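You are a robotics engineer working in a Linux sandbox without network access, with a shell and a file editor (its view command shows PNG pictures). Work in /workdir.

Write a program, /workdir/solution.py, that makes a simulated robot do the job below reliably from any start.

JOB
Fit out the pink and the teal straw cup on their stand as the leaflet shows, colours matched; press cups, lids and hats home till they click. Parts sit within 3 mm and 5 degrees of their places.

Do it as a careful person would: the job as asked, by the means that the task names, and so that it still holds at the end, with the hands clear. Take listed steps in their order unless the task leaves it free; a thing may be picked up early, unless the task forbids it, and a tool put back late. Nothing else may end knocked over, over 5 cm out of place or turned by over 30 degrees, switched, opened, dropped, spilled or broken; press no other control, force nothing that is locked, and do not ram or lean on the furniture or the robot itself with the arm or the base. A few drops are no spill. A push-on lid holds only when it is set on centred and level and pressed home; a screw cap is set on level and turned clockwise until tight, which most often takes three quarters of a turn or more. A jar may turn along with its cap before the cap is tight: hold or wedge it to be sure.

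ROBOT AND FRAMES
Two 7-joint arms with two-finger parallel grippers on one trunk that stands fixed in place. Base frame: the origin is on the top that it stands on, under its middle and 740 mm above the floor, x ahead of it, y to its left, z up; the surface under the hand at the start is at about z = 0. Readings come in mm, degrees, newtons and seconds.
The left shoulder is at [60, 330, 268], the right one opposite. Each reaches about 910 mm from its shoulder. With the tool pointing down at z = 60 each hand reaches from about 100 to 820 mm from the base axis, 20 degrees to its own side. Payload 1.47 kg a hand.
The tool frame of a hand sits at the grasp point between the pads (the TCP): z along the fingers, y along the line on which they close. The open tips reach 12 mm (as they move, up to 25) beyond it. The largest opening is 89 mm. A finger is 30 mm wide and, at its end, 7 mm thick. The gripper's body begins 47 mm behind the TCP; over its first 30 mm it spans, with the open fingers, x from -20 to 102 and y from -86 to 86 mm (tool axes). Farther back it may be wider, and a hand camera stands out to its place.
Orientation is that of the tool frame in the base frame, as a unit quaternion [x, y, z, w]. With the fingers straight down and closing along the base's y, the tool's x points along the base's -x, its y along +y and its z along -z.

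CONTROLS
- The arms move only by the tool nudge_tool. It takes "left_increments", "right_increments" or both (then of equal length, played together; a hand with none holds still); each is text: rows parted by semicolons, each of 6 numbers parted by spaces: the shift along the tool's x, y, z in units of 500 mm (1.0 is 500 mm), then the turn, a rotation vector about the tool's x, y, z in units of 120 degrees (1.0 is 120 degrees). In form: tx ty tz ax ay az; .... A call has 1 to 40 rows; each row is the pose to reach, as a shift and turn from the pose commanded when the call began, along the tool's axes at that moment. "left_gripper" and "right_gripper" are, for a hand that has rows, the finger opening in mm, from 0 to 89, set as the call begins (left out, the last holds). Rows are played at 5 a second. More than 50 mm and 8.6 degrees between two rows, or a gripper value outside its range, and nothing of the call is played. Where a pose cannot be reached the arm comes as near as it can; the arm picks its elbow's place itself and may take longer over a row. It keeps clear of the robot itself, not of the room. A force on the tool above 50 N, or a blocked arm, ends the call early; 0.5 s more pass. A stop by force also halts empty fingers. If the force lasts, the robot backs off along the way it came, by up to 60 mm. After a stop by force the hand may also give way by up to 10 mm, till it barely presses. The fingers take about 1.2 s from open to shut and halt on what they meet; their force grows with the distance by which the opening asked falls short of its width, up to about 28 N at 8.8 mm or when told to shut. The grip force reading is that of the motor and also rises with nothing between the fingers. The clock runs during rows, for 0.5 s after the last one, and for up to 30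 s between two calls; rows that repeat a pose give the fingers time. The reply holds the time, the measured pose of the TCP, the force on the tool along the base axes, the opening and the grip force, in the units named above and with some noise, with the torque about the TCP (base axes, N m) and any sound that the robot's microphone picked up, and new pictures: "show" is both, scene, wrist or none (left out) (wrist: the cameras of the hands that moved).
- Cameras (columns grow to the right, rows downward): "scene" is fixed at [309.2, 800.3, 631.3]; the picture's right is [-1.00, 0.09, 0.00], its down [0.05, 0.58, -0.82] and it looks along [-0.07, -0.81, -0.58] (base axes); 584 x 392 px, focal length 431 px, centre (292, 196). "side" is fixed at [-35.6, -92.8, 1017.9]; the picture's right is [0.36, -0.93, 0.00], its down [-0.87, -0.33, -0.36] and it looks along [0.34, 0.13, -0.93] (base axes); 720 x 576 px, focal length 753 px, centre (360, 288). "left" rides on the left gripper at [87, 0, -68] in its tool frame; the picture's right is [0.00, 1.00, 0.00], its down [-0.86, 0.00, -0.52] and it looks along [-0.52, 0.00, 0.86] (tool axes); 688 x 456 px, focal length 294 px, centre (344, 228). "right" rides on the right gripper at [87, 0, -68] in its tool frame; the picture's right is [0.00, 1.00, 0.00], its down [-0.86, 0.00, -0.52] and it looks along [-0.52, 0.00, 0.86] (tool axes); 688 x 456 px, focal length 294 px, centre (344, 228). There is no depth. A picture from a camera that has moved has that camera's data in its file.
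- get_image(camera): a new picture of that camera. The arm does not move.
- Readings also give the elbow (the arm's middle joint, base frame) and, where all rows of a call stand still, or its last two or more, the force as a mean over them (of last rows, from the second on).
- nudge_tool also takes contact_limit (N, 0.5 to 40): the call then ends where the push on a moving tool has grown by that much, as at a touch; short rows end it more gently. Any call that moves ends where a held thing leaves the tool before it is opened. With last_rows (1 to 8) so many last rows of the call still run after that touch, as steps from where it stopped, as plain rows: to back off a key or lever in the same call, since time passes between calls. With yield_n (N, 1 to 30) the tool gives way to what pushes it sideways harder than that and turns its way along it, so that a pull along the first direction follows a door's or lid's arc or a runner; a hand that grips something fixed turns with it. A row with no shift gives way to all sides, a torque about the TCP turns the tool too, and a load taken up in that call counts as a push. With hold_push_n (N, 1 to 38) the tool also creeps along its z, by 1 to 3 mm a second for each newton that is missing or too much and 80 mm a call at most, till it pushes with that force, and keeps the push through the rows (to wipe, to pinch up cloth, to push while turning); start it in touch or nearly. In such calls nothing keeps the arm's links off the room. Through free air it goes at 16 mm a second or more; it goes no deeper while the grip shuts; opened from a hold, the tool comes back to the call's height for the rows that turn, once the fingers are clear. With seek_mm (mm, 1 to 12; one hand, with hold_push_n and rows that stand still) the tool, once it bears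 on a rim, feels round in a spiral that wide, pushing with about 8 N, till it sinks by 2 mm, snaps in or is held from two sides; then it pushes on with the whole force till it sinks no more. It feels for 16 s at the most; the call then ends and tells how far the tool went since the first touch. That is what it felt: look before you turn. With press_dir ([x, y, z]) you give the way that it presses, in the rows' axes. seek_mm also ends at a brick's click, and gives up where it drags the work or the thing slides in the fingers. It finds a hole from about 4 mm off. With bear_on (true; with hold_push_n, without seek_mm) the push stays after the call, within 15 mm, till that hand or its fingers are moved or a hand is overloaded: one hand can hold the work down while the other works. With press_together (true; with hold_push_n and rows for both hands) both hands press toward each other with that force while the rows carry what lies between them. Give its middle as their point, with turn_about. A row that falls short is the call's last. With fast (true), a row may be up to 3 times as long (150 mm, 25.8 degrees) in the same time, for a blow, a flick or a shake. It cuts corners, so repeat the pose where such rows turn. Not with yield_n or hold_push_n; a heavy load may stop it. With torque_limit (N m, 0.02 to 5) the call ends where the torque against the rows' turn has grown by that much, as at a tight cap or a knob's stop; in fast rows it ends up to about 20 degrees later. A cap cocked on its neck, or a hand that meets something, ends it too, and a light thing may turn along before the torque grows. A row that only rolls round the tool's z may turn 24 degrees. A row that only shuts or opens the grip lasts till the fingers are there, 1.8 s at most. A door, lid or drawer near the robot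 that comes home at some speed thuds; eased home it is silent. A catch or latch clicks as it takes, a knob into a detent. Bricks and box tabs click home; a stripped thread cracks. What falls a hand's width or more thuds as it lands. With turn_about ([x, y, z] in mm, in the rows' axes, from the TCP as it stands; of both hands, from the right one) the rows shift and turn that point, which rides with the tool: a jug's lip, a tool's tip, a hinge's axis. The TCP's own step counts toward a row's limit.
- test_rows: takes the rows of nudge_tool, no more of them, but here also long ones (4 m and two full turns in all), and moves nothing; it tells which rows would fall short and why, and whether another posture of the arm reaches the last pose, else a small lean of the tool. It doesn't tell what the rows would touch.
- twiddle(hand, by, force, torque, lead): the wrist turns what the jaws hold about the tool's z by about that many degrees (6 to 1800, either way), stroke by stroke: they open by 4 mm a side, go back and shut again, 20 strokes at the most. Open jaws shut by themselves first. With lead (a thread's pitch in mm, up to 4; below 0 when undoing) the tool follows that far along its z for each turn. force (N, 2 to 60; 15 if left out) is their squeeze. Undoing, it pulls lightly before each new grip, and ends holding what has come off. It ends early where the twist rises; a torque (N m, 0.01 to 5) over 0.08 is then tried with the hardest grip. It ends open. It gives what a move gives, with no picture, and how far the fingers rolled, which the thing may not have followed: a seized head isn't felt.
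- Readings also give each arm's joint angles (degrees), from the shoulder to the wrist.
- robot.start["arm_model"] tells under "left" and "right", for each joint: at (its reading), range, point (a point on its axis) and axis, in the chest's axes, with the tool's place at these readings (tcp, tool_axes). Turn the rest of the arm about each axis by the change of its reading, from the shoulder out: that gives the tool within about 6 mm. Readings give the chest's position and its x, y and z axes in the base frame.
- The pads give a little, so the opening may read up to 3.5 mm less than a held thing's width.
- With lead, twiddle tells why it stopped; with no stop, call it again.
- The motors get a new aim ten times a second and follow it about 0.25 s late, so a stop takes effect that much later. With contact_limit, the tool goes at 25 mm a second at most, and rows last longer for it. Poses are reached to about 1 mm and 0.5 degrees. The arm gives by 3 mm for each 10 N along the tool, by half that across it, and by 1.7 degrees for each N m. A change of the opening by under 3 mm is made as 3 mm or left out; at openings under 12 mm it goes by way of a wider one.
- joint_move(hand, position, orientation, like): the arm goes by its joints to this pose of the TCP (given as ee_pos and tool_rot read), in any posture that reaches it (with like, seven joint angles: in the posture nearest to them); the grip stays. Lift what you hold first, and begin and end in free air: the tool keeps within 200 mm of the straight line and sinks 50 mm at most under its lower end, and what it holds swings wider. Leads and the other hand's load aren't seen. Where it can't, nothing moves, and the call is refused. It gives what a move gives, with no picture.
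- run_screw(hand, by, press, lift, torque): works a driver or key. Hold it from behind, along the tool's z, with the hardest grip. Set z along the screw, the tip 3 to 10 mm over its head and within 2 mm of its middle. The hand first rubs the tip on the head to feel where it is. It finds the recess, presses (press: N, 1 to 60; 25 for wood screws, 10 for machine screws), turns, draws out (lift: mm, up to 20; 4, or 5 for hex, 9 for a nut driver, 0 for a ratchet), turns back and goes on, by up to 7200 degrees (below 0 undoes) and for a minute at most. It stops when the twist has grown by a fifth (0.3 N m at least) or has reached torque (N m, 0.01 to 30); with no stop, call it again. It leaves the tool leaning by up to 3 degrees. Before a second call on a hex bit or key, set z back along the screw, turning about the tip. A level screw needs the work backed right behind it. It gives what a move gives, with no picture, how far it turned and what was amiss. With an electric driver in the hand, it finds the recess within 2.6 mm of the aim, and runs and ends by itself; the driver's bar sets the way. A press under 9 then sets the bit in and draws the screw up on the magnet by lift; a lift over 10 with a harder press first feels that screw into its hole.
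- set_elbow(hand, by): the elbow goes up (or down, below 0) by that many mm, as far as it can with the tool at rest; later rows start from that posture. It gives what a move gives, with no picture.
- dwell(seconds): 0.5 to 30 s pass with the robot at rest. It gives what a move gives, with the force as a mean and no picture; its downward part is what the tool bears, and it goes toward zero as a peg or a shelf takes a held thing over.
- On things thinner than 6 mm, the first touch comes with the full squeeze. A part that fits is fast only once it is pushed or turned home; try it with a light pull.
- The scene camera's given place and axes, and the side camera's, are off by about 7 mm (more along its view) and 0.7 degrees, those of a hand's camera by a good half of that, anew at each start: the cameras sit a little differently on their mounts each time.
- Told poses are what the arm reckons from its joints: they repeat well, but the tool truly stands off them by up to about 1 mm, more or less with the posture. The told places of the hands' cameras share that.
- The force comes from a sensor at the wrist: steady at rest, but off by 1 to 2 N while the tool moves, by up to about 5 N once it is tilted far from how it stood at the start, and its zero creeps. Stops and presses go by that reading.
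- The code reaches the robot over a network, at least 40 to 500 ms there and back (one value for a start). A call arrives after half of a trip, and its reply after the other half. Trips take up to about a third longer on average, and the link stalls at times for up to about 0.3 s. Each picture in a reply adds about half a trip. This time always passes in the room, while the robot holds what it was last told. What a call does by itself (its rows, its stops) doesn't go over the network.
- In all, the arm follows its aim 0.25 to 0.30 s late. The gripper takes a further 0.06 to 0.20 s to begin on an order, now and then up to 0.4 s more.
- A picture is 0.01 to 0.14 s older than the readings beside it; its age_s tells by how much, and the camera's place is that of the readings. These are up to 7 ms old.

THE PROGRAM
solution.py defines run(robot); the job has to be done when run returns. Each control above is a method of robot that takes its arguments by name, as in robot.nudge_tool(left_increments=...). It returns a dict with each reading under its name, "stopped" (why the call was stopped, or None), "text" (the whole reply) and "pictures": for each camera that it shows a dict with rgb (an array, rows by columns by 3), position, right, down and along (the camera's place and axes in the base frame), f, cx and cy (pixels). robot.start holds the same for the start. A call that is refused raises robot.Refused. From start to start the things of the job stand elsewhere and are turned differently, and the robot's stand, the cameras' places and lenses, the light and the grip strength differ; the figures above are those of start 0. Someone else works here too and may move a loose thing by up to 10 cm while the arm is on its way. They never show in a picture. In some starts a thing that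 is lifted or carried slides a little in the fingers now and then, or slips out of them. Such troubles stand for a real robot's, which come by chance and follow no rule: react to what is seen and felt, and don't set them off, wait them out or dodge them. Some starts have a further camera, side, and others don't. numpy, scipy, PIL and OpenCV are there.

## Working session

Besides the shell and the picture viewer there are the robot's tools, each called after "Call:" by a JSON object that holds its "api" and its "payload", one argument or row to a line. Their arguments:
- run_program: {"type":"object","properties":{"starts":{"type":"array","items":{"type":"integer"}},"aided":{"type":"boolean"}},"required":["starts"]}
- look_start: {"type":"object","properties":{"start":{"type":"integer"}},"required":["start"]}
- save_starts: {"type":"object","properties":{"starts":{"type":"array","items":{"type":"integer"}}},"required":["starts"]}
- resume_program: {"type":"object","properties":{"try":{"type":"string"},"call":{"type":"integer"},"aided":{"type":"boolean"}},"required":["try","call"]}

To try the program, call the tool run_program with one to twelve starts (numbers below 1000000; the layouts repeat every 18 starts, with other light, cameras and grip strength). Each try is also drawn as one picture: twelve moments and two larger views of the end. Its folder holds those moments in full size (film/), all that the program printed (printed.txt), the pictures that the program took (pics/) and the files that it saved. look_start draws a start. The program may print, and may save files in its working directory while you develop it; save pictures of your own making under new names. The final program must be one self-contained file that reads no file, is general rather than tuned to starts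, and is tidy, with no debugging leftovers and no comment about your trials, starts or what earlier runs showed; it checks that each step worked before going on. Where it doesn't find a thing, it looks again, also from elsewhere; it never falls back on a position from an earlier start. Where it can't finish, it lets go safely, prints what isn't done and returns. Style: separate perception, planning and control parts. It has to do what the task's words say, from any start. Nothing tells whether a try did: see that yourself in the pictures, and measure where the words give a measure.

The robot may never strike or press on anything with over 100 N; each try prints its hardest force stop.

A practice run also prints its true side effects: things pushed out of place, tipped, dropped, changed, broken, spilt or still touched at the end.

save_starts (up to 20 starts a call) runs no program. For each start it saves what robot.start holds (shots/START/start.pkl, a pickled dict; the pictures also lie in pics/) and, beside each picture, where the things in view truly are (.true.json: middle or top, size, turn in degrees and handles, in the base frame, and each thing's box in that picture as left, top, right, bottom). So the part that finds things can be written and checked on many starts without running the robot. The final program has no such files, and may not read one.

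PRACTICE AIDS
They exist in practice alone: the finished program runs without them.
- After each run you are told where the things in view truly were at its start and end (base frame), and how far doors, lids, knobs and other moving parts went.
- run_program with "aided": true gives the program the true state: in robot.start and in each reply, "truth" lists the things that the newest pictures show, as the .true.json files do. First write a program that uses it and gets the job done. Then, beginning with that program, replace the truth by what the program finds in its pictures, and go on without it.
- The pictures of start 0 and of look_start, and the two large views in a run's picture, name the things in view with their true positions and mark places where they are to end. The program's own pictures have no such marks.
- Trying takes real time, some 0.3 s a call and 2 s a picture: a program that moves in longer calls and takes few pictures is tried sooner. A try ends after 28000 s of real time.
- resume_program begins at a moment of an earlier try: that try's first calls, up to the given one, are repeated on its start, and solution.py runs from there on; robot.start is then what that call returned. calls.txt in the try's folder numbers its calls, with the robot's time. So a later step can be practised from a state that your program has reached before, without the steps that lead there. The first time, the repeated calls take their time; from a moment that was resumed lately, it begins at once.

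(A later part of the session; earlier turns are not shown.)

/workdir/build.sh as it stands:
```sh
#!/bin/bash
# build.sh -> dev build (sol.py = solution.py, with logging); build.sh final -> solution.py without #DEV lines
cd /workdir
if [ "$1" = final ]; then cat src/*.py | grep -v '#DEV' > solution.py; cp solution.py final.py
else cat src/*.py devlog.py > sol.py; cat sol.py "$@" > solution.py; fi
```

```bash
cd /workdir; cat src/00_head.py src/20_parts.py src/25_robot.py src/30_world.py src/60_control.py src/70_work.py
```

```text
"""Fits out the pink and the teal straw cup on their stand.

Sections: geometry, models, perception, planning, control, the job.
Lengths are in mm, forces in N, angles in radians unless a name says degrees.
A pose is a 4 x 4 matrix in the base frame.
"""
from copy import copy
from dataclasses import dataclass, field, replace
from functools import lru_cache
from itertools import cycle, islice, product

import cv2
import numpy as np
from scipy import ndimage
from scipy.sparse import csgraph
from scipy.spatial import cKDTree
from scipy.spatial.transform import Rotation


# =====================================================================================
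# Models. A part's origin is the middle of its underside, its z axis points up when fitted.
# =====================================================================================

PAINT, WHITE, STEEL, GLITTER, WOOD, BLACK, PINK, TEAL, HOLLOW = range(9)
COLOUR_NAMES = {PINK: 'pink', TEAL: 'teal'}


def made_of(material, *corners):
    return [(*corner, material) for corner in corners]


def snowflake_outline():
    half_arm = [(9.1, 1.7), (13.05, 1.7), (16.35, 5.65), (17.7, 4.4), (15.4, 1.7), (20.9, 1.7)]
    arm = [(x, -y) for x, y in half_arm] + half_arm[::-1] + [(8.03, 4.64)]
    return np.vstack([apply(turn(Z, 60 * k), np.c_[arm, np.zeros(len(arm))])[:, :2]
                      for k in range(6)])


def handle(side):
    spine = [(28, 52), (45.3, 51.5), (51.7, 45), (52.2, 32), (51.8, 18.3), (43.2, 5), (41.5, 2.5)]
    return Rod([(side * x, z) for x, z in spine], 4.2, PAINT)


BOOT = Shape(Lathe(made_of(PAINT, (0, 0), (29, 0), (29.9, 25.8), (28.2, 25.8), (27.3, 5.0),
                           (0, 5.0))))
CUP = Shape(Lathe(made_of(STEEL, (0, 0)) + made_of(GLITTER, (26.8, 0))
                  + made_of(STEEL, (26.8, 96.3), (23.9, 96.4), (23.9, 114.8))
                  + made_of(HOLLOW, (22.2, 114.8), (22.2, 9.6), (0, 9.6))))
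HANDLES = Shape(tube(24.85, 28.95, 46.1, 57, PAINT), handle(1), handle(-1))
LID = Shape(Lathe(made_of(PAINT, (4.5, 0), (21.5, 0), (21.5, 7.6), (28.4, 7.6), (28.4, 16.2),
                          (26.8, 17.9), (6.2, 17.9), (4.5, 14))))
STRAW = Shape(Lathe(made_of(WHITE, (0, 0), (2.8, 0), (3.75, 5)) + made_of(PAINT, (3.75, 12))
                    + made_of(BLACK, (3.75, 165), (0, 165)), sides=24))
CHARM = Shape(Prism(snowflake_outline(), 0, 7.8, WHITE), spacing=1.5)
HAT = Shape(Lathe(made_of(WHITE, (4.9, 0), (9.55, 0), (9.55, 6.2))
                  + made_of(PAINT, (8.65, 6.2), (8.5, 10), (7.8, 14), (6.55, 17.3), (4.4, 20.1))
                  + made_of(WHITE, (1.9, 21.4), (3.15, 22.8), (3.5, 24.5), (2.9, 26.3),
                            (1.5, 27.5), (0, 27.9))
                  + made_of(PAINT, (0, 10), (4.3, 10)), sides=32), spacing=1.5)

STAND_TOP = 15.5
SEAT_OFFSETS = {PINK: -68.0, TEAL: 68.0}
STAND = Shape(block((-119.8, 119.8), (-54.8, 54.8), (0, STAND_TOP), WHITE),
              *(tube(31.35, 34.85, STAND_TOP, 25, colour, (x, 0, 0))
                for colour, x in SEAT_OFFSETS.items()))
BOARD_TOP = 8.0


def parts_board(side):
    """A board with a post for the handles, a holder for the straw and a peg for the charm."""
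    post = made_of(WOOD, (0, 8), (16, 8), (16, 54), (28, 54), (28, 58), (22.3, 58), (22.3, 63),
                   (0, 63))
    return Shape(block((-124.6, 124.6), (-124.6, 124.6), (0, BOARD_TOP), WOOD),
                 Lathe(post, (85, 50 * side, 0)), tube(4.6, 12, 8, 50, WOOD, (90, -90 * side, 0)),
                 cylinder(7, 8, 17, WOOD, (-90, 0, 0)))


BOARDS = {PINK: parts_board(1), TEAL: parts_board(-1)}

LEAFLET_LEAN = 62.0
LEAFLET = Shape(block((0, 300), (-210, 210), (-1, 0), WHITE), spacing=6.0)


@dataclass(eq=False)
class Pinch:
    """A stretch of a part, along the z axis of a frame on it, that the pads can close on from
    these azimuths. It touches each pad along two lines if it has a spread. A makeshift one
    only serves to move the part as it lies."""
    width: float
    bottom: float
    top: float
    azimuths: tuple = tuple(range(0, 360, 15))
    frame: np.ndarray = field(default_factory=shift)
    cost: float = 0.0
    spread: float = 0.0
    makeshift: bool = False


@dataclass(frozen=True)
class Purchase:
    """Where the finger tips go to press a part home: the height on the part, and the opening.
    If they grip, that is the width which they close on."""
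    height: float
    opening: float
    grips: bool


@dataclass(eq=False)
class Kind:
    """A kind of thing. rests are the tilts about x that it may lie at, each with the height
    of its lowest point; period is the turn about z after which it looks the same, 0 if any.
    A part goes onto its mate. Its seat is its height over the stand's top when it is fitted,
    entry how far it travels from the mouth of its fit to there. One that clicks has a purchase."""
    name: str
    shape: Shape
    rests: tuple
    period: float = 0.0
    pinches: tuple = ()
    mate: str = None
    seat: float = 0.0
    entry: float = 0.0
    purchase: Purchase = None


LOOSE = 4.0   # Between the table and the top of a board.
PARTS = (
    Kind('boot', BOOT, ((0, LOOSE), (90, LOOSE), (180, LOOSE)), 0, (Pinch(59.6, 12, 25.8),),
         'stand', seat=0.5, entry=9.0),
    Kind('cup', CUP, ((0, LOOSE), (90, LOOSE)), 0, (Pinch(53.6, 40, 96),),
         'boot', seat=5.4, entry=21.0, purchase=Purchase(98, 47.8, grips=True)),
    Kind('handles', HANDLES, ((0, 8), (58, LOOSE), (180, LOOSE)), 180,
         (Pinch(57.9, 46.1, 57, (0, 180)),
          Pinch(57.9, 46.1, 57, (-40, -25, 25, 40, 140, 155, 205, 220), cost=1.5),
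          *(Pinch(8.4, 19, 44, (-90, 0, 90, 180), shift(x), cost=6) for x in (-52, 52))),
         'cup', seat=56.2, entry=18.0),
    Kind('lid', LID, ((0, LOOSE), (90, LOOSE), (180, LOOSE)), 0, (Pinch(56.8, 7.6, 16.2),),
         'cup', seat=112.3, entry=7.6, purchase=Purchase(17.9, 30, grips=False)),
    Kind('straw', STRAW, ((0, 8), (90, LOOSE)), 0, (Pinch(8, 128, 165),),
         'lid', seat=15.0, entry=115.0),
    Kind('charm', CHARM, ((0, 17), (0, LOOSE)), 60,
         (Pinch(37.9, 0, 7.8, tuple(range(0, 360, 60)), spread=9),
          Pinch(41.8, 0, 7.8, tuple(range(30, 360, 60)), cost=5)),
         'straw', seat=130.2, entry=50.0),
    Kind('hat', HAT, ((0, LOOSE), (70, LOOSE), (106, LOOSE)), 0, (Pinch(19, 0, 6.2),),
         'straw', seat=169.7, entry=10.0, purchase=Purchase(-2, 19, grips=True)))
KINDS = {kind.name: kind for kind in (*PARTS, Kind('stand', STAND, ((0, 0),), 360),
                                      Kind('board', BOARDS[PINK], ((0, 0),), 90))}

# The robot. Its hand is described in the tool frame, as spheres (x, y, z, radius).

FULL_OPENING = 89.0
CAMERA_MOUNT = pose_of(np.array([Y, unit([-0.8558, 0, -0.5173]), unit([-0.5173, 0, 0.8558])]).T,
                       (87, 0, -68))
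PALM_SPHERES = np.array([
    (4, -30, -70, 24), (4, 0, -70, 24), (4, 30, -70, 24), (0, -22, -105, 33), (0, 22, -105, 33),
    (0, -12, -140, 38), (0, 12, -140, 38), (0, 0, -175, 46), (-44, 0, -102, 27),
    (52, 0, -113, 10), (68, 0, -102, 10), (90, 0, -82, 23)])
FOOT_SPHERES = np.array([(0, 0, 60, 80), (0, 0, 140, 68), (0, 0, 216, 61)])   # Under a shoulder.
MAST_SPHERES = np.array([(55, 0, 70, 42), (0, 0, 45, 55), (-60, 0, 70, 45)]
                        + [(10 - 0.25 * z, 0, z, 28) for z in range(120, 700, 40)]
                        + [(-100, 0, 780, 75)])

OPEN_FINGER_TIPS = Shape(*(block(x_range, sorted(side * np.array(y_range)), z_range, BLACK)
                           for side in (1, -1) for x_range, y_range, z_range in
                           [((-13.9, 15.5), (44.4, 46.5), (-22, 9.5)),
                            ((-14.2, 15.8), (46.5, 51.6), (-7, 8.9))]), spacing=1.0)


def tip_depth(opening):
    """How far the finger tips reach beyond the TCP; they swing forward as they shut."""
    return np.sqrt(55.0 ** 2 - (opening / 2 - 9.0) ** 2) - 30.0


def finger_spheres(opening):
    pad, tip = opening / 2, tip_depth(opening)
    plate = [(x, pad + 3.5, tip - back, 3.5)
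             for x in (-12, -6, 0, 6, 12) for back in (3.5, 10, 17, 25, 34)]
    corners = [(x, pad + y, tip - 1, 1) for x in (-14, 14) for y in (1, 6)]
    links = [(0, pad + 8, tip - back, 7) for back in (17, 26, 35)]
    links += [(0, pad + 13, tip - 47, 14), (0, pad + 27, tip - 60, 13),
              (0, 43 + 0.39 * opening, -42 - 0.32 * opening, 13)]
    one = np.array(plate + corners + links)
    return np.vstack([one, one * [1, -1, 1, 1]])


def hand_spheres(opening):
    return np.vstack([finger_spheres(opening), PALM_SPHERES])


def coarse_hand(opening):
    pad, tip = opening / 2, tip_depth(opening)
    one = np.array([(0, pad + 4, tip - 14, 21), (0, pad + 17, tip - 49, 27),
                    finger_spheres(opening)[-1] * [1, -1, 1, 1]])
    return np.vstack([one, one * [1, -1, 1, 1], PALM_SPHERES])


def carried(pose, spheres):
    return np.c_[apply(pose, spheres[:, :3]), spheres[:, 3]]


class Chain:
    """The kinematics of one arm. Postures are arrays of seven joint angles."""

    def __init__(self, model, chest, side):
        self.side = side
        self.rest = np.radians(model['at'])
        self.low, self.high = np.radians(model['range']).T
        self.points = np.array(model['point']) + chest
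        self.axes = unit(model['axis'])
        self.rest_tool = pose_of(Rotation.from_matrix(np.transpose(model['tool_axes'])).as_matrix(),
                                 np.add(model['tcp'], chest))
        self.cross = np.cross(np.eye(3), self.axes[:, None])
        self.owners, self.spheres = self.link_spheres()

    def link_spheres(self):
        """Spheres round the links at the rest posture, and the link that carries each."""
        _, shoulder, upper, elbow, wrist, _, flange = self.points
        outward = 1 if self.side == 'left' else -1
        across_shoulder, across_elbow, across_wrist = self.axes[1::2] * outward
        up, ahead = unit(upper - shoulder), -self.axes[4] * outward
        back = -self.rest_tool[:3, 2]
        spheres = [(0, shoulder - Z * drop, 52) for drop in (220, 160, 100, 50)]
        spheres += [(1, shoulder - across_shoulder * off, 50) for off in (0, 70)]
        spheres += [(2, shoulder + up * 70 - across_shoulder * 60, 48),
                    (2, shoulder + up * 130, 58), (3, shoulder + up * 190, 52),
                    (3, (shoulder + up * 200 + elbow) / 2, 52)]
        spheres += [(4, elbow + across_elbow * off, 53) for off in (0, 40, 78)]
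        spheres += [(4, (elbow + wrist - ahead * 270) / 2 + across_elbow * 70, 45),
                    (4, wrist - ahead * 270 + across_elbow * 40, 45),
                    (4, wrist - ahead * 240, 46), (5, wrist - ahead * 175, 46),
                    (5, wrist - ahead * 115 + across_wrist * 45, 38),
                    (5, wrist - ahead * 55 + across_wrist * 72, 38),
                    (5, wrist + across_wrist * 70, 42), (6, wrist - across_wrist * 15, 46)]
        spheres += [(6, flange + back * off, 44) for off in (55, 100, 125)]
        return (np.array([link for link, _, _ in spheres]),
                np.array([(*centre, radius) for _, centre, radius in spheres]))

    def links(self, postures):
        """How each link has moved from the rest posture: n x 8 poses."""
        change = (np.atleast_2d(postures) - self.rest)[..., None, None]
        spin = (np.eye(3) + np.sin(change) * self.cross
                + (1 - np.cos(change)) * (self.cross @ self.cross))
        joints = pose_of(spin, self.points - (spin @ self.points[..., None])[..., 0])
        links = [np.broadcast_to(np.eye(4), joints[:, 0].shape)]
        for joint in range(7):
            links.append(links[-1] @ joints[:, joint])
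        return np.stack(links, 1)

    def tool(self, postures):
        return self.links(postures)[:, 7] @ self.rest_tool

    def sphere_centres(self, links):
        carriers = links[:, self.owners]
        return (carriers[..., :3, :3] @ self.spheres[:, :3, None])[..., 0] + carriers[..., :3, 3]

    def solve(self, postures, targets, rounds, hold_swivel=False):
        """Damped least squares from the postures; also how far each misses its target."""
        postures = np.array(postures, float)
        lever = np.r_[np.ones(3), np.full(3, 250.0)]
        for step in range(rounds + 1):
            links = self.links(postures)
            tool = links[:, 7] @ self.rest_tool
            error = twist_between(tool, targets) * lever
            miss = np.linalg.norm(error, axis=1)
            if step == rounds or miss.max() < 0.02:
                return postures, miss
            axes = (links[:, :7, :3, :3] @ self.axes[..., None])[..., 0]
            points = (links[:, :7, :3, :3] @ self.points[..., None])[..., 0] + links[:, :7, :3, 3]
            rates = np.concatenate([np.cross(axes, tool[:, None, :3, 3] - points), axes], -1) * lever
            if hold_swivel:
                rates[:, 2] = 0
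            damping = (4 + 0.15 * miss[:, None, None] ** 2) * np.eye(6)
            push = np.linalg.solve(np.swapaxes(rates, 1, 2) @ rates + damping, error[..., None])
            postures += (rates @ push)[..., 0]

    def solutions(self, targets, swivels):
        """Postures for each target (targets x seeds x 7), and which of them are valid."""
        wrists = [(0, 75), (80, 60), (-80, 60), (150, 50), (0, -45)]
        seeds = np.radians([(0, -10, swivel, 120, roll, pitch, 0)
                            for swivel, (roll, pitch) in product(swivels, wrists)])
        postures = np.tile(seeds, (len(targets), 1))
        goals = np.repeat(targets, len(seeds), axis=0)
        offset = goals[:, :3, 3] - 250 * goals[:, :3, 2] - self.points[0]
        postures[:, 0] = (np.arctan2(offset[:, 1], offset[:, 0]) * self.axes[0, 2]
                          - postures[:, 2])
        tool = self.tool(postures)
        roll = np.arctan2(np.sum(goals[:, :3, 0] * tool[:, :3, 1], 1),
                          np.sum(goals[:, :3, 0] * tool[:, :3, 0], 1))
        postures[:, 6] = roll * np.sign(self.axes[6] @ self.rest_tool[:3, 2])
        postures, miss = self.solve(postures, goals, 22, hold_swivel=True)
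        postures = np.radians(wrapped(np.degrees(postures)))
        valid = (miss < 0.3) & (self.joint_room(postures) > np.radians(4))
        return postures.reshape(len(targets), -1, 7), valid.reshape(len(targets), -1)

    def joint_room(self, postures):
        return np.minimum(postures - self.low, self.high - postures).min(-1)


@dataclass(eq=False)
class Thing:
    """A rigid thing in the room. While it is held, grip is its pose in the tool frame."""
    name: str
    shape: Shape
    pose: np.ndarray
    colour: int = None
    grip: np.ndarray = None

    def distance(self, points):
        return self.shape.distance(apply(inverse(self.pose), points))

    @property
    def middle(self):
        return apply(self.pose, [self.shape.middle])[0]


FAR = 50.0


@dataclass
class World:
    """The things on the table, and the free room round them. Hands travel above
    safe_height, which clears whatever may stand there unseen."""
< truncated lines 323-343 >
...hing.pose, thing.shape.corners)
            outside = np.maximum(corners.min(0) - flat, flat - corners.max(0))
            near = np.flatnonzero((outside < np.maximum(distances, 0)[:, None]).all(1))
            if len(near):
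                distances[near] = np.minimum(distances[near], thing.distance(flat[near]))
        return distances.reshape(centres.shape[:-1]) - radii



# =====================================================================================
# Control
# =====================================================================================

class Mishap(Exception):
    """Something did not go as planned; the step is to be looked at and tried again."""


class Arm:
    """One arm with its hand and its camera. aim is the commanded pose, pose the measured."""

    def __init__(self, robot, side):
        self.robot, self.side = robot, side
        self.chain = Chain(robot.start['arm_model'][side], robot.start['chest position'], side)
        self.lens = Lens()
        self.load, self.clicked = None, False
        self.stroke = (0.0,)    # The shifts along z for which room is to be kept.
        self.read(robot.start)
        self.aim, self.opening = self.pose, self.width

    def read(self, reply):
        def value(name):
            return np.array(reply[f'{self.side}_{name}'], float)

        self.pose = pose_of(Rotation.from_quat(value('tool_rot')).as_matrix(), value('ee_pos'))
        self.posture = np.radians(value('joint angles'))
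        self.force, self.width = value('contact_force'), float(value('gripper_width'))
        self.reply = reply
        if 'commanded pose is now the measured one' in reply['text']:
            self.aim = self.pose
        self.clicked |= any(line.startswith('heard') and ('snap' in line or 'click' in line)
                            for line in reply['text'].splitlines())
        if self.load is not None:
            self.load.pose = self.pose @ self.load.grip
        return reply

    def link_spheres(self):
        centres = self.chain.sphere_centres(self.chain.links(self.posture))[0]
        return np.c_[centres, self.chain.spheres[:, 3]]

    def spheres(self):
        return np.vstack([self.link_spheres(), carried(self.pose, hand_spheres(self.width))])

    def room(self):
        """Spheres that the other arm has to keep clear of."""
        hand = coarse_hand(self.opening)
        if self.load is not None:
            hand = np.vstack([hand, (*apply(self.load.grip, [self.load.shape.middle])[0], 40)])
        links = self.link_spheres()
        moving = np.vstack([links[self.chain.owners >= 5], carried(self.pose, hand)])
        return np.vstack([links] + [carried(shift(z=rise), moving) for rise in self.stroke])

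    def rows(self, poses):
        """Tool poses, written as a nudge takes them."""
        steps = inverse(self.aim) @ np.array(poses)
        rows = np.c_[steps[:, :3, 3] / 500,
                     Rotation.from_matrix(steps[:, :3, :3]).as_rotvec(degrees=True) / 120]
        return {f'{self.side}_increments': ';'.join(
            ' '.join(f'{number:.6f}' for number in row) for row in rows)}

    def play(self, poses, opening=None, **options):
        """One nudge through the given tool poses; why it ended early, or None."""
        if opening is not None:
            options[f'{self.side}_gripper'] = self.opening = float(opening)
        reply = self.robot.nudge_tool(**self.rows(poses), **options)
        path, self.aim = [self.aim, *poses], poses[-1]
        self.read(reply)
        if 'as far along as the tool got' in reply['text']:
            self.aim = nearest_on(path, self.pose)
        if 'out of reach' in reply['text']:
            self.aim = self.pose
            return reply['stopped'] or 'out of reach'
        return reply['stopped']

    def move(self, goal, step, **options):
        """A straight move; why it ended early, or None. Empty fingers that come away from
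        something which they touched go on."""
        for _ in range(12):
            poses = line_between(self.aim, goal, step)
            stopped = self.play(poses[:40], **options)
            if stopped and 'left the tool' in stopped:
                if self.load is not None:
                    raise Mishap(f'the {self.load.name} slipped out of the fingers')
            elif stopped or len(poses) <= 40:
                return stopped
        raise Mishap(f'the {self.side} arm does not get on')

    def glide(self, goal, step=30.0):
        """A straight move through free air."""
        stopped = self.move(goal, step)
        if stopped:
            raise Mishap(f'the {self.side} arm was stopped: {stopped}')

    def feel(self, goal, limit, step=5.0):
        """A slow straight move that ends at a touch; whether it did."""
        return bool(self.move(goal, step, contact_limit=limit))

    def swing(self, posture, halvings=2):
        """A joint move to a posture. One that is refused, as happens close to the robot's own
        body, is made in halves, and a short piece by rows along the same path."""
        tool = self.chain.tool(posture)[0]
        try:
            reply = self.robot.joint_move(
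                hand=self.side, position=tool[:3, 3].tolist(),
                orientation=Rotation.from_matrix(tool[:3, :3]).as_quat().tolist(),
                like=np.degrees(posture).tolist())
        except self.robot.Refused:
            if halvings:
                self.swing((self.posture + posture) / 2, halvings - 1)
                self.swing(posture, halvings - 1)
            else:
                self.trace(posture)
            return
        self.aim = tool
        if self.read(reply)['stopped']:
            raise Mishap(f'the {self.side} arm was stopped: {reply["stopped"]}')

    def trace(self, posture):
        """Leads the tool along the path of a joint move, if the arm can follow it."""
        stops = [self.aim, *self.chain.tool(np.linspace(self.posture, posture, 5)[1:])]
        poses = np.vstack([line_between(*ends, 20.0) for ends in zip(stops, stops[1:])])
        if len(poses) > 40 or 'short' in self.robot.test_rows(**self.rows(poses))['text']:
            raise NoWay(f'the {self.side} arm cannot get there')
        if self.play(poses) or np.abs(self.posture - posture).max() > np.radians(30):
            raise NoWay(f'the {self.side} arm did not get there')

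    def set_fingers(self, opening):
        self.play([self.aim] * 2, opening)

    def wait(self, seconds=0.5):
        return self.read(self.robot.dwell(seconds=seconds))

    def view(self, picture, other):
        screens = np.vstack([carried(self.pose, finger_spheres(self.width)), other.spheres()])
        return View(picture, self.lens, self.pose, screens)

    def look(self, other):
        """Lets the arms come to rest and takes a picture with this hand's camera."""
        other.read(self.wait())
        return self.view(self.robot.get_image(camera=self.side)['pictures'][self.side], other)


SURVEY_HEIGHT = 380.0
TOUCH = 4.0           # The force that counts as a touch.
GRIPPED_PUSH = 10.0   # What the pads can push with before a part slides through them.
GIVE = 0.7            # About how far arm and fingers give for each newton, at the most.


class Worker:
    """Moves one arm safely about the world, to look, to take parts and to fit them."""

    def __init__(self, world, arm, other):
        self.world, self.arm, self.other = world, arm, other
        self.planner = Planner(world, arm, other)
        self.parked, self.pinch = False, None

    def look(self):
        view = self.arm.look(self.other)
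        note_view(self, view)  #DEV
        return view

    def rise(self):
        arm = self.arm
        high = self.planner.above(arm.aim, laden_spheres(arm.opening, arm.load))
        if high[2, 3] > arm.aim[2, 3] + 2:
            arm.glide(high)

    def travel(self, ways):
        """To the upper end of the first of the ways to which there is a route; that way."""
        self.parked = False
        self.rise()
        for way in islice(ways, 5):
            try:
                for posture in self.planner.route(way.posture):
                    self.arm.swing(posture)
                return way
            except NoWay as trouble:  #DEV
                note('no way:', trouble)  #DEV
            except NoWay:
                continue
        raise NoWay(f'the {self.arm.side} arm finds no clear route')

    def descend(self, way):
        if self.arm.aim[2, 3] > way.tool[2, 3] + 2:
            self.arm.glide(way.tool)

    def go(self, ways):
        self.descend(self.travel(ways))

    def look_down(self, x, y):
        self.go(self.planner.overhead((x, y, SURVEY_HEIGHT), (0.6 * x + 132, y, 0)))
        return self.look()

    def park(self):
        if not self.parked:
            y = 450 if self.arm.side == 'left' else -330
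            self.go(self.planner.overhead((330, y, SURVEY_HEIGHT + 20), (330, y, 0)))
            self.parked = True

    def open_up(self, opening=FULL_OPENING):
        """Sets the opening of an empty hand, up in free air."""
        if self.arm.load is None and abs(self.arm.opening - opening) > 1:
            self.rise()
            self.arm.set_fingers(opening)

    def seize(self, part, grasp):
        """From the stand-off: round the part, shut on it and lift it."""
        arm, tool = self.arm, part.pose @ grasp.hold
        stand_off = tool @ shift(z=-STAND_OFF)
        arm.glide(tool @ shift(z=5 - STAND_OFF))
        if arm.feel(tool, TOUCH + 1):
            short = np.linalg.norm(arm.pose[:3, 3] - tool[:3, 3])
            if short > 2.5:
                arm.glide(stand_off, 10)
                raise Mishap(f'the fingers met something {short:.0f} mm short of the {part.name}')
            arm.glide(arm.aim @ shift(z=-1))
        arm.wait()
        grip, self.pinch = inverse(arm.pose) @ part.pose, grasp.pinch
        arm.set_fingers(max(grasp.pinch.width - 10, 0))
        arm.wait()
        if not self.holds():
            width = arm.width
            arm.set_fingers(grasp.opening)
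            arm.glide(stand_off, 10)
            raise Mishap(f'the fingers shut to {width:.0f} mm on the {part.name}')
        arm.load, part.grip = part, grip
        if arm.feel(moved(arm.aim, Z * 50), 14):
            self.let_go()
            raise Mishap(f'the {part.name} does not come free')

    def holds(self):
        return -5.5 < self.arm.width - self.pinch.width < 2.5

    def check_load(self):
        if not self.holds():
            raise Mishap(f'the {self.arm.load.name} slipped out of the fingers')

    def deliveries(self, goals, entry, pinch=None):
        """Ways to bring the load, held as it is, over one of the goals."""
        planner = GraspPlanner(self.planner, self.arm.load, pinch or self.pinch, goals, entry)
        return planner.deliveries(inverse(self.arm.load.grip), least=-1.0)

    def ways_to_rest(self):
        """Ways to bring the load over a place to put it down; at worst, leaning as it does."""
        where = self.world, self.arm.load, self.arm.side
        for goals in () if self.pinch.makeshift else resting_places(*where):
            yield from self.deliveries(goals, 0)
        yield from self.deliveries(as_it_lies(*where), 0, replace(self.pinch, makeshift=True))

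    def height_over(self, goal):
        return (inverse(goal) @ self.arm.load.pose)[2, 3]

    def tool_for(self, goal, height):
        """The tool pose that has the load at this height over the goal."""
        return goal @ shift(z=height) @ inverse(self.arm.load.grip)

    def lower(self, goal, entry):
        """Lowers the load onto the goal till it touches; the height that is left."""
        self.arm.glide(self.tool_for(goal, entry + 5), 8)
        self.arm.wait()
        self.arm.feel(self.tool_for(goal, -6), TOUCH, 4)
        note('felt', round(self.height_over(goal), 1))  #DEV
        return self.height_over(goal)

    def ease(self):
        """Takes the push off the tool without moving it."""
        self.arm.wait()
        self.arm.glide(moved(self.arm.aim, Z * (self.arm.pose - self.arm.aim)[2, 3]))

    def push(self, goal):
        """Pushes the load on as hard as the pads allow; the height that is left."""
        self.arm.feel(self.tool_for(goal, -GIVE * GRIPPED_PUSH), GRIPPED_PUSH, 2)
        self.ease()
        note('pushed', round(self.height_over(goal), 1), self.arm.clicked)  #DEV
        return self.height_over(goal)

    def insert(self, kind, goal, feel_round):
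        """Brings the lined-up load into its fit; whether it went in. Where it stops on the
        rim, it is tried a little to each side if so asked, and else drawn back."""
        offsets = [(0, 0)]
        if feel_round:
            offsets += [radius * np.array([np.cos(angle), np.sin(angle)])
                        for radius in (1.1, 2.2) for angle in np.arange(6) * np.pi / 3 + radius]
        for offset in offsets:
            aside = goal @ shift(*offset)
            height = self.lower(aside, kind.entry)
            if height < kind.entry - 3 and (height > 3 or kind.purchase):
                height = self.push(aside)
            if height < min(kind.entry / 2, 15):
                return True
            self.arm.glide(self.tool_for(aside, kind.entry + 5), 8)
        self.arm.glide(self.tool_for(goal, kind.entry + HOVER), 8)
        return False

    def let_go(self):
        """Opens the fingers a little and draws them straight up."""
        arm = self.arm
        arm.set_fingers(self.pinch.width + RELEASE)
        arm.load.grip, arm.load = None, None
        arm.glide(moved(arm.aim, Z * 50), 12)

    def poise(self, kind, place, turns):
        """Brings the fingers over a fitted part, turned by one of these angles."""
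        tools = pressing_tool(kind, place @ turn(Z, turns), poised=True)
        self.open_up(kind.purchase.opening + 14 * kind.purchase.grips)
        self.go(self.planner.viewpoints(tools, np.zeros(len(tools))))

    def press(self, kind, place, force):
        """From over a fitted part, gets a purchase on it and presses it down."""
        arm, purchase, opening = self.arm, kind.purchase, self.arm.opening
        place = place @ turn(Z, heading(arm.aim) + 180 - heading(place))
        seat, clear = pressing_tool(kind, place), pressing_tool(kind, place, poised=True)
        arm.glide(clear, 8)
        ready = arm.feel(seat @ shift(z=7 * (not purchase.grips)), TOUCH) or purchase.grips
        ready &= (arm.pose - seat)[2, 3] < 5
        note('touch', ready, (arm.pose - seat)[2, 3].round(1))  #DEV
        if ready and purchase.grips:
            arm.set_fingers(purchase.opening - 10)
            ready = abs(arm.width - purchase.opening) < 4
        if ready and force:
            arm.feel(arm.aim @ shift(z=GIVE * force), force, 2)
            note('pressed', (arm.pose - seat)[2, 3].round(1), arm.force, arm.width, arm.clicked)  #DEV
            self.ease()
        arm.set_fingers(opening)
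        arm.glide(clear, 12)
```

```bash
cd /workdir; cat src/80_job.py; cat devlog.py
```

```text
# =====================================================================================
# The job
# =====================================================================================

COLOURS = (PINK, TEAL)
WANTED = [('board', None)] * 2 + [(kind.name, None if kind.name == 'charm' else colour)
                                  for kind in PARTS for colour in COLOURS]
TOURS = (   # Which hand looks down from over which point.
    [('left', 380, 330), ('right', 290, -20), ('right', 400, -140), ('right', 280, -220),
     ('right', 380, -300), ('left', 280, 430), ('left', 290, 220), ('left', 400, 100)],
    [('right', 420, 30), ('right', 230, -110), ('right', 340, -200), ('right', 250, -340),
     ('right', 430, -350), ('left', 230, 90), ('left', 420, 220), ('left', 240, 330),
     ('left', 400, 470)])
ATTEMPTS = 8
PRESS_FORCES = (26, 33, 38)
MOST_LEAN = 1.6   # Of a hat from the axis of its cup.


class Unfinished(Exception):
    """The job cannot be carried on."""


class Job:
    def __init__(self, robot):
        self.robot, self.world = robot, World()
        left, right = Arm(robot, 'left'), Arm(robot, 'right')
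        self.left, self.right = Worker(self.world, left, right), Worker(self.world, right, left)
        self.workers = {'left': self.left, 'right': self.right}
        self.stand, self.stacks = None, {}
        self.tours = cycle(TOURS)

    def helper_of(self, worker):
        return self.right if worker is self.left else self.left

    def workers_near(self, point):
        """The workers that may reach for a point, the nearer first."""
        workers = [self.left, self.right] if point[1] > 20 else [self.right, self.left]
        return workers if abs(point[1]) < 260 else workers[:1]

    def holder(self):
        return next((each for each in self.workers.values() if each.arm.load is not None), None)

    def loose(self):
        """The parts that are neither fitted nor held."""
        fitted = [thing for stack in self.stacks.values() for thing in stack.values()]
        return [thing for kind in PARTS for thing in self.world.named(kind.name)
                if thing not in fitted and thing.grip is None]

    # Finding things

    def tour(self, near=None):
        """Pictures from above: of the whole table, or of the part of it near a point."""
        stops = next(self.tours)
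        if near is not None:
            nearest = sorted(stops, key=lambda stop: np.hypot(*(near[:2] - stop[1:])))[:5]
            stops = [stop for stop in stops if stop in nearest]
        views, holder = [], self.holder()
        for side, x, y in stops:
            worker = self.helper_of(holder) if holder else self.workers[side]
            try:
                worker.open_up()
                if self.stand is not None or abs(worker.other.pose[1, 3] - y) < 260:
                    self.helper_of(worker).park()
                views.append(worker.look_down(x, y))
            except NoWay:
                continue
        return views

    def survey(self):
        """Finds the room, the lenses, the stand and the parts."""
        world, links = self.world, self.right.arm.link_spheres()
        world.right_wall = min(world.right_wall, (links[:, 1] - links[:, 3]).min() - 5)
        views = [worker.arm.view(self.robot.start['pictures'][side], worker.other)
                 for side, worker in self.workers.items()]
        fingers = [calibrate_on_fingers(view) for view in views]
        for _ in TOURS:
            views += self.tour()
            leaflet = find_leaflet(views)
            world.things = [leaflet] if leaflet else []
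            central = sorted(views, key=lambda view: abs(view.camera[1, 3]))
            self.stand = find_stand(central[:3], world.things)
            if self.stand is not None:
                break
        else:
            raise Unfinished('the stand was not found')
        calibrate([self.stand], views, fingers)
        world.things.append(self.stand)
        self.stacks = {colour: {'stand': self.stand} for colour in COLOURS}
        found = self.search(views)
        calibrate([self.stand] + found, views, fingers)
        for thing in found + self.search(views):
            steady(thing)
        for _ in TOURS:
            if self.missing():
                self.review()
        world.right_wall = min([world.right_wall]
                               + [board.pose[1, 3] - 300 for board in world.named('board')])
        world.safe_height = 125.0

    def missing(self):
        wanted = list(WANTED)
        for thing in self.world.things:
            for want in ((thing.name, thing.colour), (thing.name, None)):
                if want in wanted:
                    wanted.remove(want)
                    break
        return wanted

    def search(self, views):
        """Looks in the views for all that the world lacks; what it finds."""
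        wanted = self.missing()
        found = find_parts(wanted, views, self.world.things)
        found = [seat_board(thing, found + self.loose()) if thing.name == 'board' else thing
                 for thing in found]
        self.world.things += found
        for thing in found:
            if thing.name == 'straw':
                seat_straw(thing, self.world.named('board'))
        note('search', wanted if len(wanted) < 5 else len(wanted), *(found if len(found) < 5 else [len(found)]))  #DEV
        return found

    def review(self, near=None):
        """Looks the table over and finds again what is no longer where it was."""
        views, things = self.tour(near), self.world.things
        if still_there(self.stand, views, things) is False:
            self.follow_stand(views)
        for part in self.loose():
            if still_there(part, views, things) is False:
                things.remove(part)
        for thing in self.search(views):
            steady(thing)

    def follow_stand(self, views):
        carried_along = {thing for stack in self.stacks.values() for thing in stack.values()}
        found = find_stand(views, [each for each in self.world.things if each not in carried_along])
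        if found is not None:
            still_there(found, views, [])
            motion = found.pose @ inverse(self.stand.pose)
            for thing in carried_along:
                thing.pose = motion @ thing.pose

    def part_for(self, kind, colour):
        """The loose part for a step; of two alike, the one on that colour's side."""
        for _ in range(2 * len(TOURS)):
            parts = [part for part in self.loose()
                     if part.name == kind.name and part.colour in (colour, None)]
            if parts:
                return min(parts, key=lambda part: part.pose[1, 3] * (1 if colour == PINK else -1))
            self.review()
        raise Unfinished(f'the {kind.name} was not found')

    # Taking a part

    def plan_take(self, part, kind, colour, shunned):
        """Which arm takes the part and how, and whether it can bring it straight to its place.
        If not, the part is first put down anew: in a better pose, or at least on a freer spot."""
        if not kind.period:
            part.pose = level_y(part.pose)
        workers = self.workers_near(part.middle)
        places = turns_of(kind, place_of(kind, colour, self.stacks[colour]))
        options = [(worker, places, kind.entry, kind.pinches) for worker in workers]
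        options += [(worker, goals, 0, kind.pinches) for worker in workers
                    for goals in resting_places(self.world, part, worker.arm.side)]
        options += [(worker, as_it_lies(self.world, part, worker.arm.side), 0,
                     makeshift_pinches(part)) for worker in workers]
        plans = []
        for worker, goals, entry, pinches in options:
            self.helper_of(worker).park()
            grasp = best_grasp([GraspPlanner(worker.planner, part, pinch, goals, entry)
                                for pinch in pinches], shunned)
            if grasp is not None:
                plans.append((worker, grasp, goals is places))
                if grasp.cost < RISKY - 4 * len(shunned):
                    break
        if not plans:
            raise NoWay(f'no way to take the {kind.name}')
        return min(plans, key=lambda plan: plan[1].cost)

    def take(self, kind, colour, shunned):
        """Takes the part for a step; whether it is held so that it can be fitted."""
        part = self.part_for(kind, colour)
        worker, grasp, direct = self.plan_take(part, kind, colour, shunned)
        note_grasp(part, grasp, direct)  #DEV
        planned = part.pose
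        shunned.append(grasp)
        worker.open_up(grasp.opening)
        worker.travel([grasp.way])
        views = [worker.look()]
        self.check_round(part, views)
        worker.descend(grasp.way)
        views.append(worker.look())
        verdicts = {still_there(part, each, self.world.things) for each in (views[1:], views)}
        if False in verdicts or True not in verdicts:
            self.review(part.middle)
            raise Mishap(f'the {part.name} is not seen where it was')
        steady(part)
        change = twist_between(planned @ grasp.hold, part.pose @ grasp.hold)
        if np.linalg.norm(change[:3]) > 5 or np.linalg.norm(change[3:]) > np.radians(8):
            shunned.pop()
            raise Mishap(f'the {part.name} has moved')
        worker.seize(part, grasp)
        shunned.clear()
        return direct

    def check_round(self, part, views):
        """Makes sure that the things near a part are still where the plan has them."""
        for thing in [self.stand] + self.loose():
            if (np.linalg.norm(thing.middle - part.middle) < 220
                    and still_there(thing, views, self.world.things, 0.17) is False):
                self.review(thing.middle)
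                raise Mishap(f'the {thing.name} is not where it was')

    def put_down(self, worker):
        """Puts the held part down where it can be taken again."""
        part = worker.arm.load
        self.helper_of(worker).park()
        worker.rise()
        follow_slide(part, worker.arm.pose, worker.pinch, [worker.look()], self.world.things)
        way = worker.travel(worker.ways_to_rest())
        worker.descend(way)
        worker.check_load()
        rest = moved(way.tool @ part.grip, -Z * HOVER)
        worker.arm.feel(moved(way.tool, -Z * (HOVER + 6)), TOUCH, 3)
        worker.let_go()
        part.pose = rest

    # Fitting it

    def deliver(self, worker, kind, colour, feel_round):
        """Brings the held part to its place, fits it and lets go."""
        arm, part, stack = worker.arm, worker.arm.load, self.stacks[colour]
        helper = self.helper_of(worker)
        helper.park()
        goals = turns_of(kind, place_of(kind, colour, stack))
        way = worker.travel(worker.deliveries(goals, kind.entry))
        worker.check_load()
        view, grip = worker.look(), part.grip
        follow_slide(part, arm.pose, worker.pinch, [view], self.world.things)
        if still_there(replace(self.stand), [view], [each for each in self.world.things
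                                                     if each is not self.stand], 0.17) is False:
            self.review(self.stand.middle)
            raise Mishap('the stand is not where it was')
        slid = (way.tool @ grip - way.tool @ part.grip)[2, 3]
        worker.descend(replace(way, tool=moved(way.tool, Z * max(slid, 0))))
        watchers = [worker] + self.post_watch(helper, worker, kind, colour)
        arm.clicked = False
        for last_try in (False, True):
            goal = self.line_up(watchers, kind, colour)
            if worker.insert(kind, goal, last_try):
                break
        else:
            raise Mishap(f'the {kind.name} does not go in')
        worker.let_go()
        part.pose = goal
        self.check_fitted(part, colour, [each.look() for each in watchers], arm.clicked)
        stack[kind.name] = part
        square_up(stack)
        return arm.clicked

    def post_watch(self, helper, worker, kind, colour):
        """Sends the free hand to look at the fit from the side; a list of it, if it gets there."""
        stack = self.stacks[colour]
        mouth = apply(place_of(kind, colour, stack), [Z * (kind.entry + 5)])[0]
        worker.arm.stroke = (-kind.entry - HOVER, 0, 50, 100)
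        try:
            helper.open_up()
            helper.go(helper.planner.sidelong(mouth, (worker.arm.pose @ CAMERA_MOUNT)[:3, 3],
                                              tuple(stack.values())))
            return [helper]
        except NoWay:
            return []
        finally:
            worker.arm.stroke = (0,)

    def line_up(self, watchers, kind, colour):
        """Sees the held part and its mate together and brings it over its goal; that goal."""
        worker, stack = watchers[0], self.stacks[colour]
        arm, part = worker.arm, worker.arm.load
        for _ in range(3):
            views = [each.look() for each in watchers]
            worker.check_load()
            if not see_together(part, arm.pose, worker.pinch, stack, views, self.world.things):
                raise Mishap(f'the {kind.name} and its place are not as expected')
            goal = nearest_turn(kind, place_of(kind, colour, stack), part.pose)
            error = twist_between(part.pose, goal @ shift(z=kind.entry + HOVER))
            if np.linalg.norm(error[:2]) < 4 and np.linalg.norm(error[3:]) < np.radians(3):
                break
            arm.glide(worker.tool_for(goal, kind.entry + HOVER), 8)
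        return goal

    def check_fitted(self, part, colour, views, clicked):
        """Raises a Mishap unless the views show the part at its place. One that has clicked
        only has to be seen there."""
        kind, stack = KINDS[part.name], self.stacks[colour]
        follow_stack(stack, views, self.world.things)
        part.pose = place = nearest_turn(kind, place_of(kind, colour, stack), part.pose)
        found = find_fitted(part, views, self.world.things)
        mouth = shift(*STRAW_PIVOT * (kind.name == 'straw'))
        error = twist_between(place @ mouth, part.pose @ mouth)
        note('result', part, _true(part), 'off', _tw(place @ mouth, part.pose @ mouth), found)  #DEV
        if found.refutes(0.15 if clicked else 0.28):
            raise Mishap(f'the {kind.name} is not seen at its place')
        if not clicked and (np.linalg.norm(error[:2]) > 3 or error[2] > 4
                            or np.degrees(np.abs(error[3:]).max()) > 4):
            raise Mishap(f'the {kind.name} does not sit right')

    def press_home(self, kind, colour, force, turns=range(0, 360, 15)):
        """Presses a fitted part from above, with the nearest hand that can; that worker."""
        stack = self.stacks[colour]
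        place = upright_place(kind, stack)
        for worker in sorted(self.workers.values(), key=lambda each: each.parked):
            self.helper_of(worker).park()
            try:
                worker.poise(kind, place, np.array(turns))
            except NoWay:
                continue
            follow_stack(stack, [worker.look()], self.world.things)
            worker.arm.clicked = False
            worker.press(kind, upright_place(kind, stack), force)
            return worker
        raise NoWay(f'no way to press the {kind.name}')

    def straighten(self, colour):
        """Stands a leaning straw up. A pinch on its hat, from the side that it leans to,
        brings both onto the cup's axis."""
        stack = self.stacks[colour]
        for _ in range(3):
            x, y, _ = stack['hat'].middle - stack['lid'].middle
            note('lean', round(x, 1), round(y, 1), _true(stack['hat']), _true(stack['lid']))  #DEV
            if np.hypot(x, y) < MOST_LEAN:
                return
            turns = np.degrees(np.arctan2(y, x)) + np.array([90, 270, 78, 102, 258, 282])
            views = [self.press_home(KINDS['hat'], colour, 0, turns).look()]
            follow_stack(stack, views, self.world.things)
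            stack['hat'].pose = upright_place(KINDS['hat'], stack)
            find_fitted(stack['hat'], views, self.world.things)

    # The steps

    def step(self, kind, colour):
        """Fits one part, looking and trying again after a mishap."""
        stack, shunned, forces = self.stacks[colour], [], list(PRESS_FORCES)
        home, failed_deliveries, reason = not kind.purchase, 0, 'too many tries'
        for _ in range(ATTEMPTS):
            try:
                if kind.name not in stack:
                    if self.holder() is None:
                        failed_deliveries = 0 if self.take(kind, colour, shunned) else 2
                    if failed_deliveries >= 2:
                        self.put_down(self.holder())
                        continue
                    failed_deliveries += 1
                    home |= self.deliver(self.holder(), kind, colour, failed_deliveries > 1)
                while not home and forces:
                    home = self.press_home(kind, colour, forces[0]).arm.clicked
                    forces.pop(0)
                if not home:
                    print(f'No click was heard from the {COLOUR_NAMES[colour]} {kind.name}.')
                if kind.name == 'hat':
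                    self.straighten(colour)
                return
            except (Mishap, NoWay) as trouble:
                note('TROUBLE', repr(trouble))  #DEV
                reason = trouble
                self.recover()
        raise Unfinished(reason)

    def recover(self):
        """Takes note of a part that has left the fingers."""
        worker = self.holder()
        if worker is not None:
            worker.arm.wait()
            if not worker.holds():
                self.world.things.remove(worker.arm.load)
                worker.arm.load = None

    def clear_away(self):
        """Puts down what is held and takes the hands away from the work."""
        for worker in sorted(self.workers.values(), key=lambda each: each.arm.load is None):
            try:
                if worker.arm.load is not None:
                    self.put_down(worker)
                worker.park()
            except (Mishap, NoWay) as trouble:
                print(f'While clearing away: {trouble}.')

    def work(self):
        steps = list(product(PARTS, COLOURS))
        try:
            self.survey()
            while steps:
                self.step(*steps[0])
                steps.pop(0)
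        except (Unfinished, Mishap, NoWay) as trouble:
            left = ', '.join(f'{COLOUR_NAMES[colour]} {kind.name}' for kind, colour in steps)
            print(f'Stopped: {trouble}. Not done: {left}.')
        self.clear_away()


def run(robot):
    robot = Recorder(robot)  #DEV
    if guarded(Job(robot).work): return  #DEV
    Job(robot).work()


# ---- dev only
import pickle, time, re
_LOG = {'f': None, 'calls': 0, 'truth': None, 't0': time.process_time(), 'views': []}
def _fmt(a):
    if isinstance(a, Thing):
        return f"<{a.name}{COLOUR_NAMES.get(a.colour,'')[:1]} {a.middle.round(1).tolist()} t{degrees_between(a.pose[:3,2],Z):.1f} h{heading(a.pose):.0f}>"
    if isinstance(a, Fit): return f'[{a.support:.2f}/{a.count}]'
    if isinstance(a, np.ndarray): return str(a.round(2).tolist())
    return str(a)
def note(*a):
    if _LOG['f'] is None: _LOG['f'] = open('dev.txt', 'w')
    print(f"#{_LOG['calls']}", *map(_fmt, a), file=_LOG['f'], flush=True)
def _tw(a, b): return twist_between(a, b) * [1, 1, 1, 57.3, 57.3, 57.3]
def _true(thing):
    key = {'handles': 'ring'}.get(thing.name, thing.name)
    c = [t for t in _LOG['truth'] or [] if t['name'].split()[-1] == key]
    if not c: return ''
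    t = min(c, key=lambda t: np.linalg.norm(t['centre'] - thing.middle))
    return f"true {t['centre']} t{t['tilt']} y{t['yaw']}"
def note_view(worker, view):
    _LOG['views'].append(dict(call=_LOG['calls'], side=worker.arm.side, tool=view.tool, error=view.lens.error, gains=view.lens.gains, screens=view.screens,
        things=[(t.name, t.colour, t.pose, t.grip) for t in worker.world.things], truth=_LOG['truth']))
    pickle.dump(_LOG['views'], open('views.pkl', 'wb'))
def note_grasp(part, g, direct):
    t = part.pose @ g.hold
    note('=== GRASP', part, '' if direct else 'REGRASP', f'cost {g.cost:.1f} w{g.pinch.width} open{g.opening:.0f} lean {degrees_between(t[:3,2],-Z):.0f}/{degrees_between(g.hold[:3,2],-Z):.0f}', 'grip', inverse(g.hold)[:3, 3].round(1), f"cpu {time.process_time()-_LOG['t0']:.0f}")
def note_lineup(part, before, stack, fits):
    m = stack[KINDS[part.name].mate]; note('lineup', part, _true(part), *fits, m, _true(m))
def note_result(part, place, fits):
    note('result', part, _true(part), 'off', (inverse(place) @ part.pose)[:3, 3], *fits)
class Recorder:
    def __init__(s, robot): s.robot = robot; s.start = robot.start; s.Refused = robot.Refused; s.f = open('replies.txt', 'w')
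    def __getattr__(s, name):
        def call(**k):
            try: r = getattr(s.robot, name)(**k)
            except s.Refused as e:
                _LOG['calls'] += 1; note('REFUSED', name, k.get('hand'), np.round(k.get('position', 0)), np.round(k.get('like', 0)), 'from', s.__dict__.get('last', {}).get(f"{k.get('hand')}_joint angles"), str(e)[:30]); raise
            _LOG['calls'] += 1
            if 'left_joint angles' in r: s.last = r
            if r.get('truth') is not None: _LOG['truth'] = r['truth']
            args = {a: (f'{b.count(";")+1} rows to {[round(float(x)*m,1) for x,m in zip(b.split(";")[-1].split(),(500,)*3+(120,)*3)]}' if 'increments' in a else b) for a, b in k.items() if a not in ('orientation', 'like', 'position')}
            side = k.get('hand') or next((a.split('_')[0] for a in k if 'increments' in a), None) or s.__dict__.get('side'); s.side = side
            extra = [l for l in r['text'].split('\n') if not re.match(r'(time|left_|right_|chest|truth|head pan)', l)]
            print(f"#{_LOG['calls']}", name, args, *([r['time']] + [r[f'{side}_{n}'] for n in ('ee_pos', 'contact_force', 'ft_torque', 'gripper_width', 'grasp_force') + (('joint angles',) if name == 'joint_move' else ())] if side and 'time' in r else []), 'STOP ' + r['stopped'] if r['stopped'] else '', extra if name != 'get_image' else '', file=s.f, flush=True)
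            return r
        return call

def guarded(f):
    import traceback
    try: f()
    except Exception as e:
        note(traceback.format_exc()); print('EXC', repr(e)[:150])
    note('END cpu', round(time.process_time()))
    return True
```

```bash
cd /workdir; ./build.sh; python -c "import solution"
```

```text
(no output)
```

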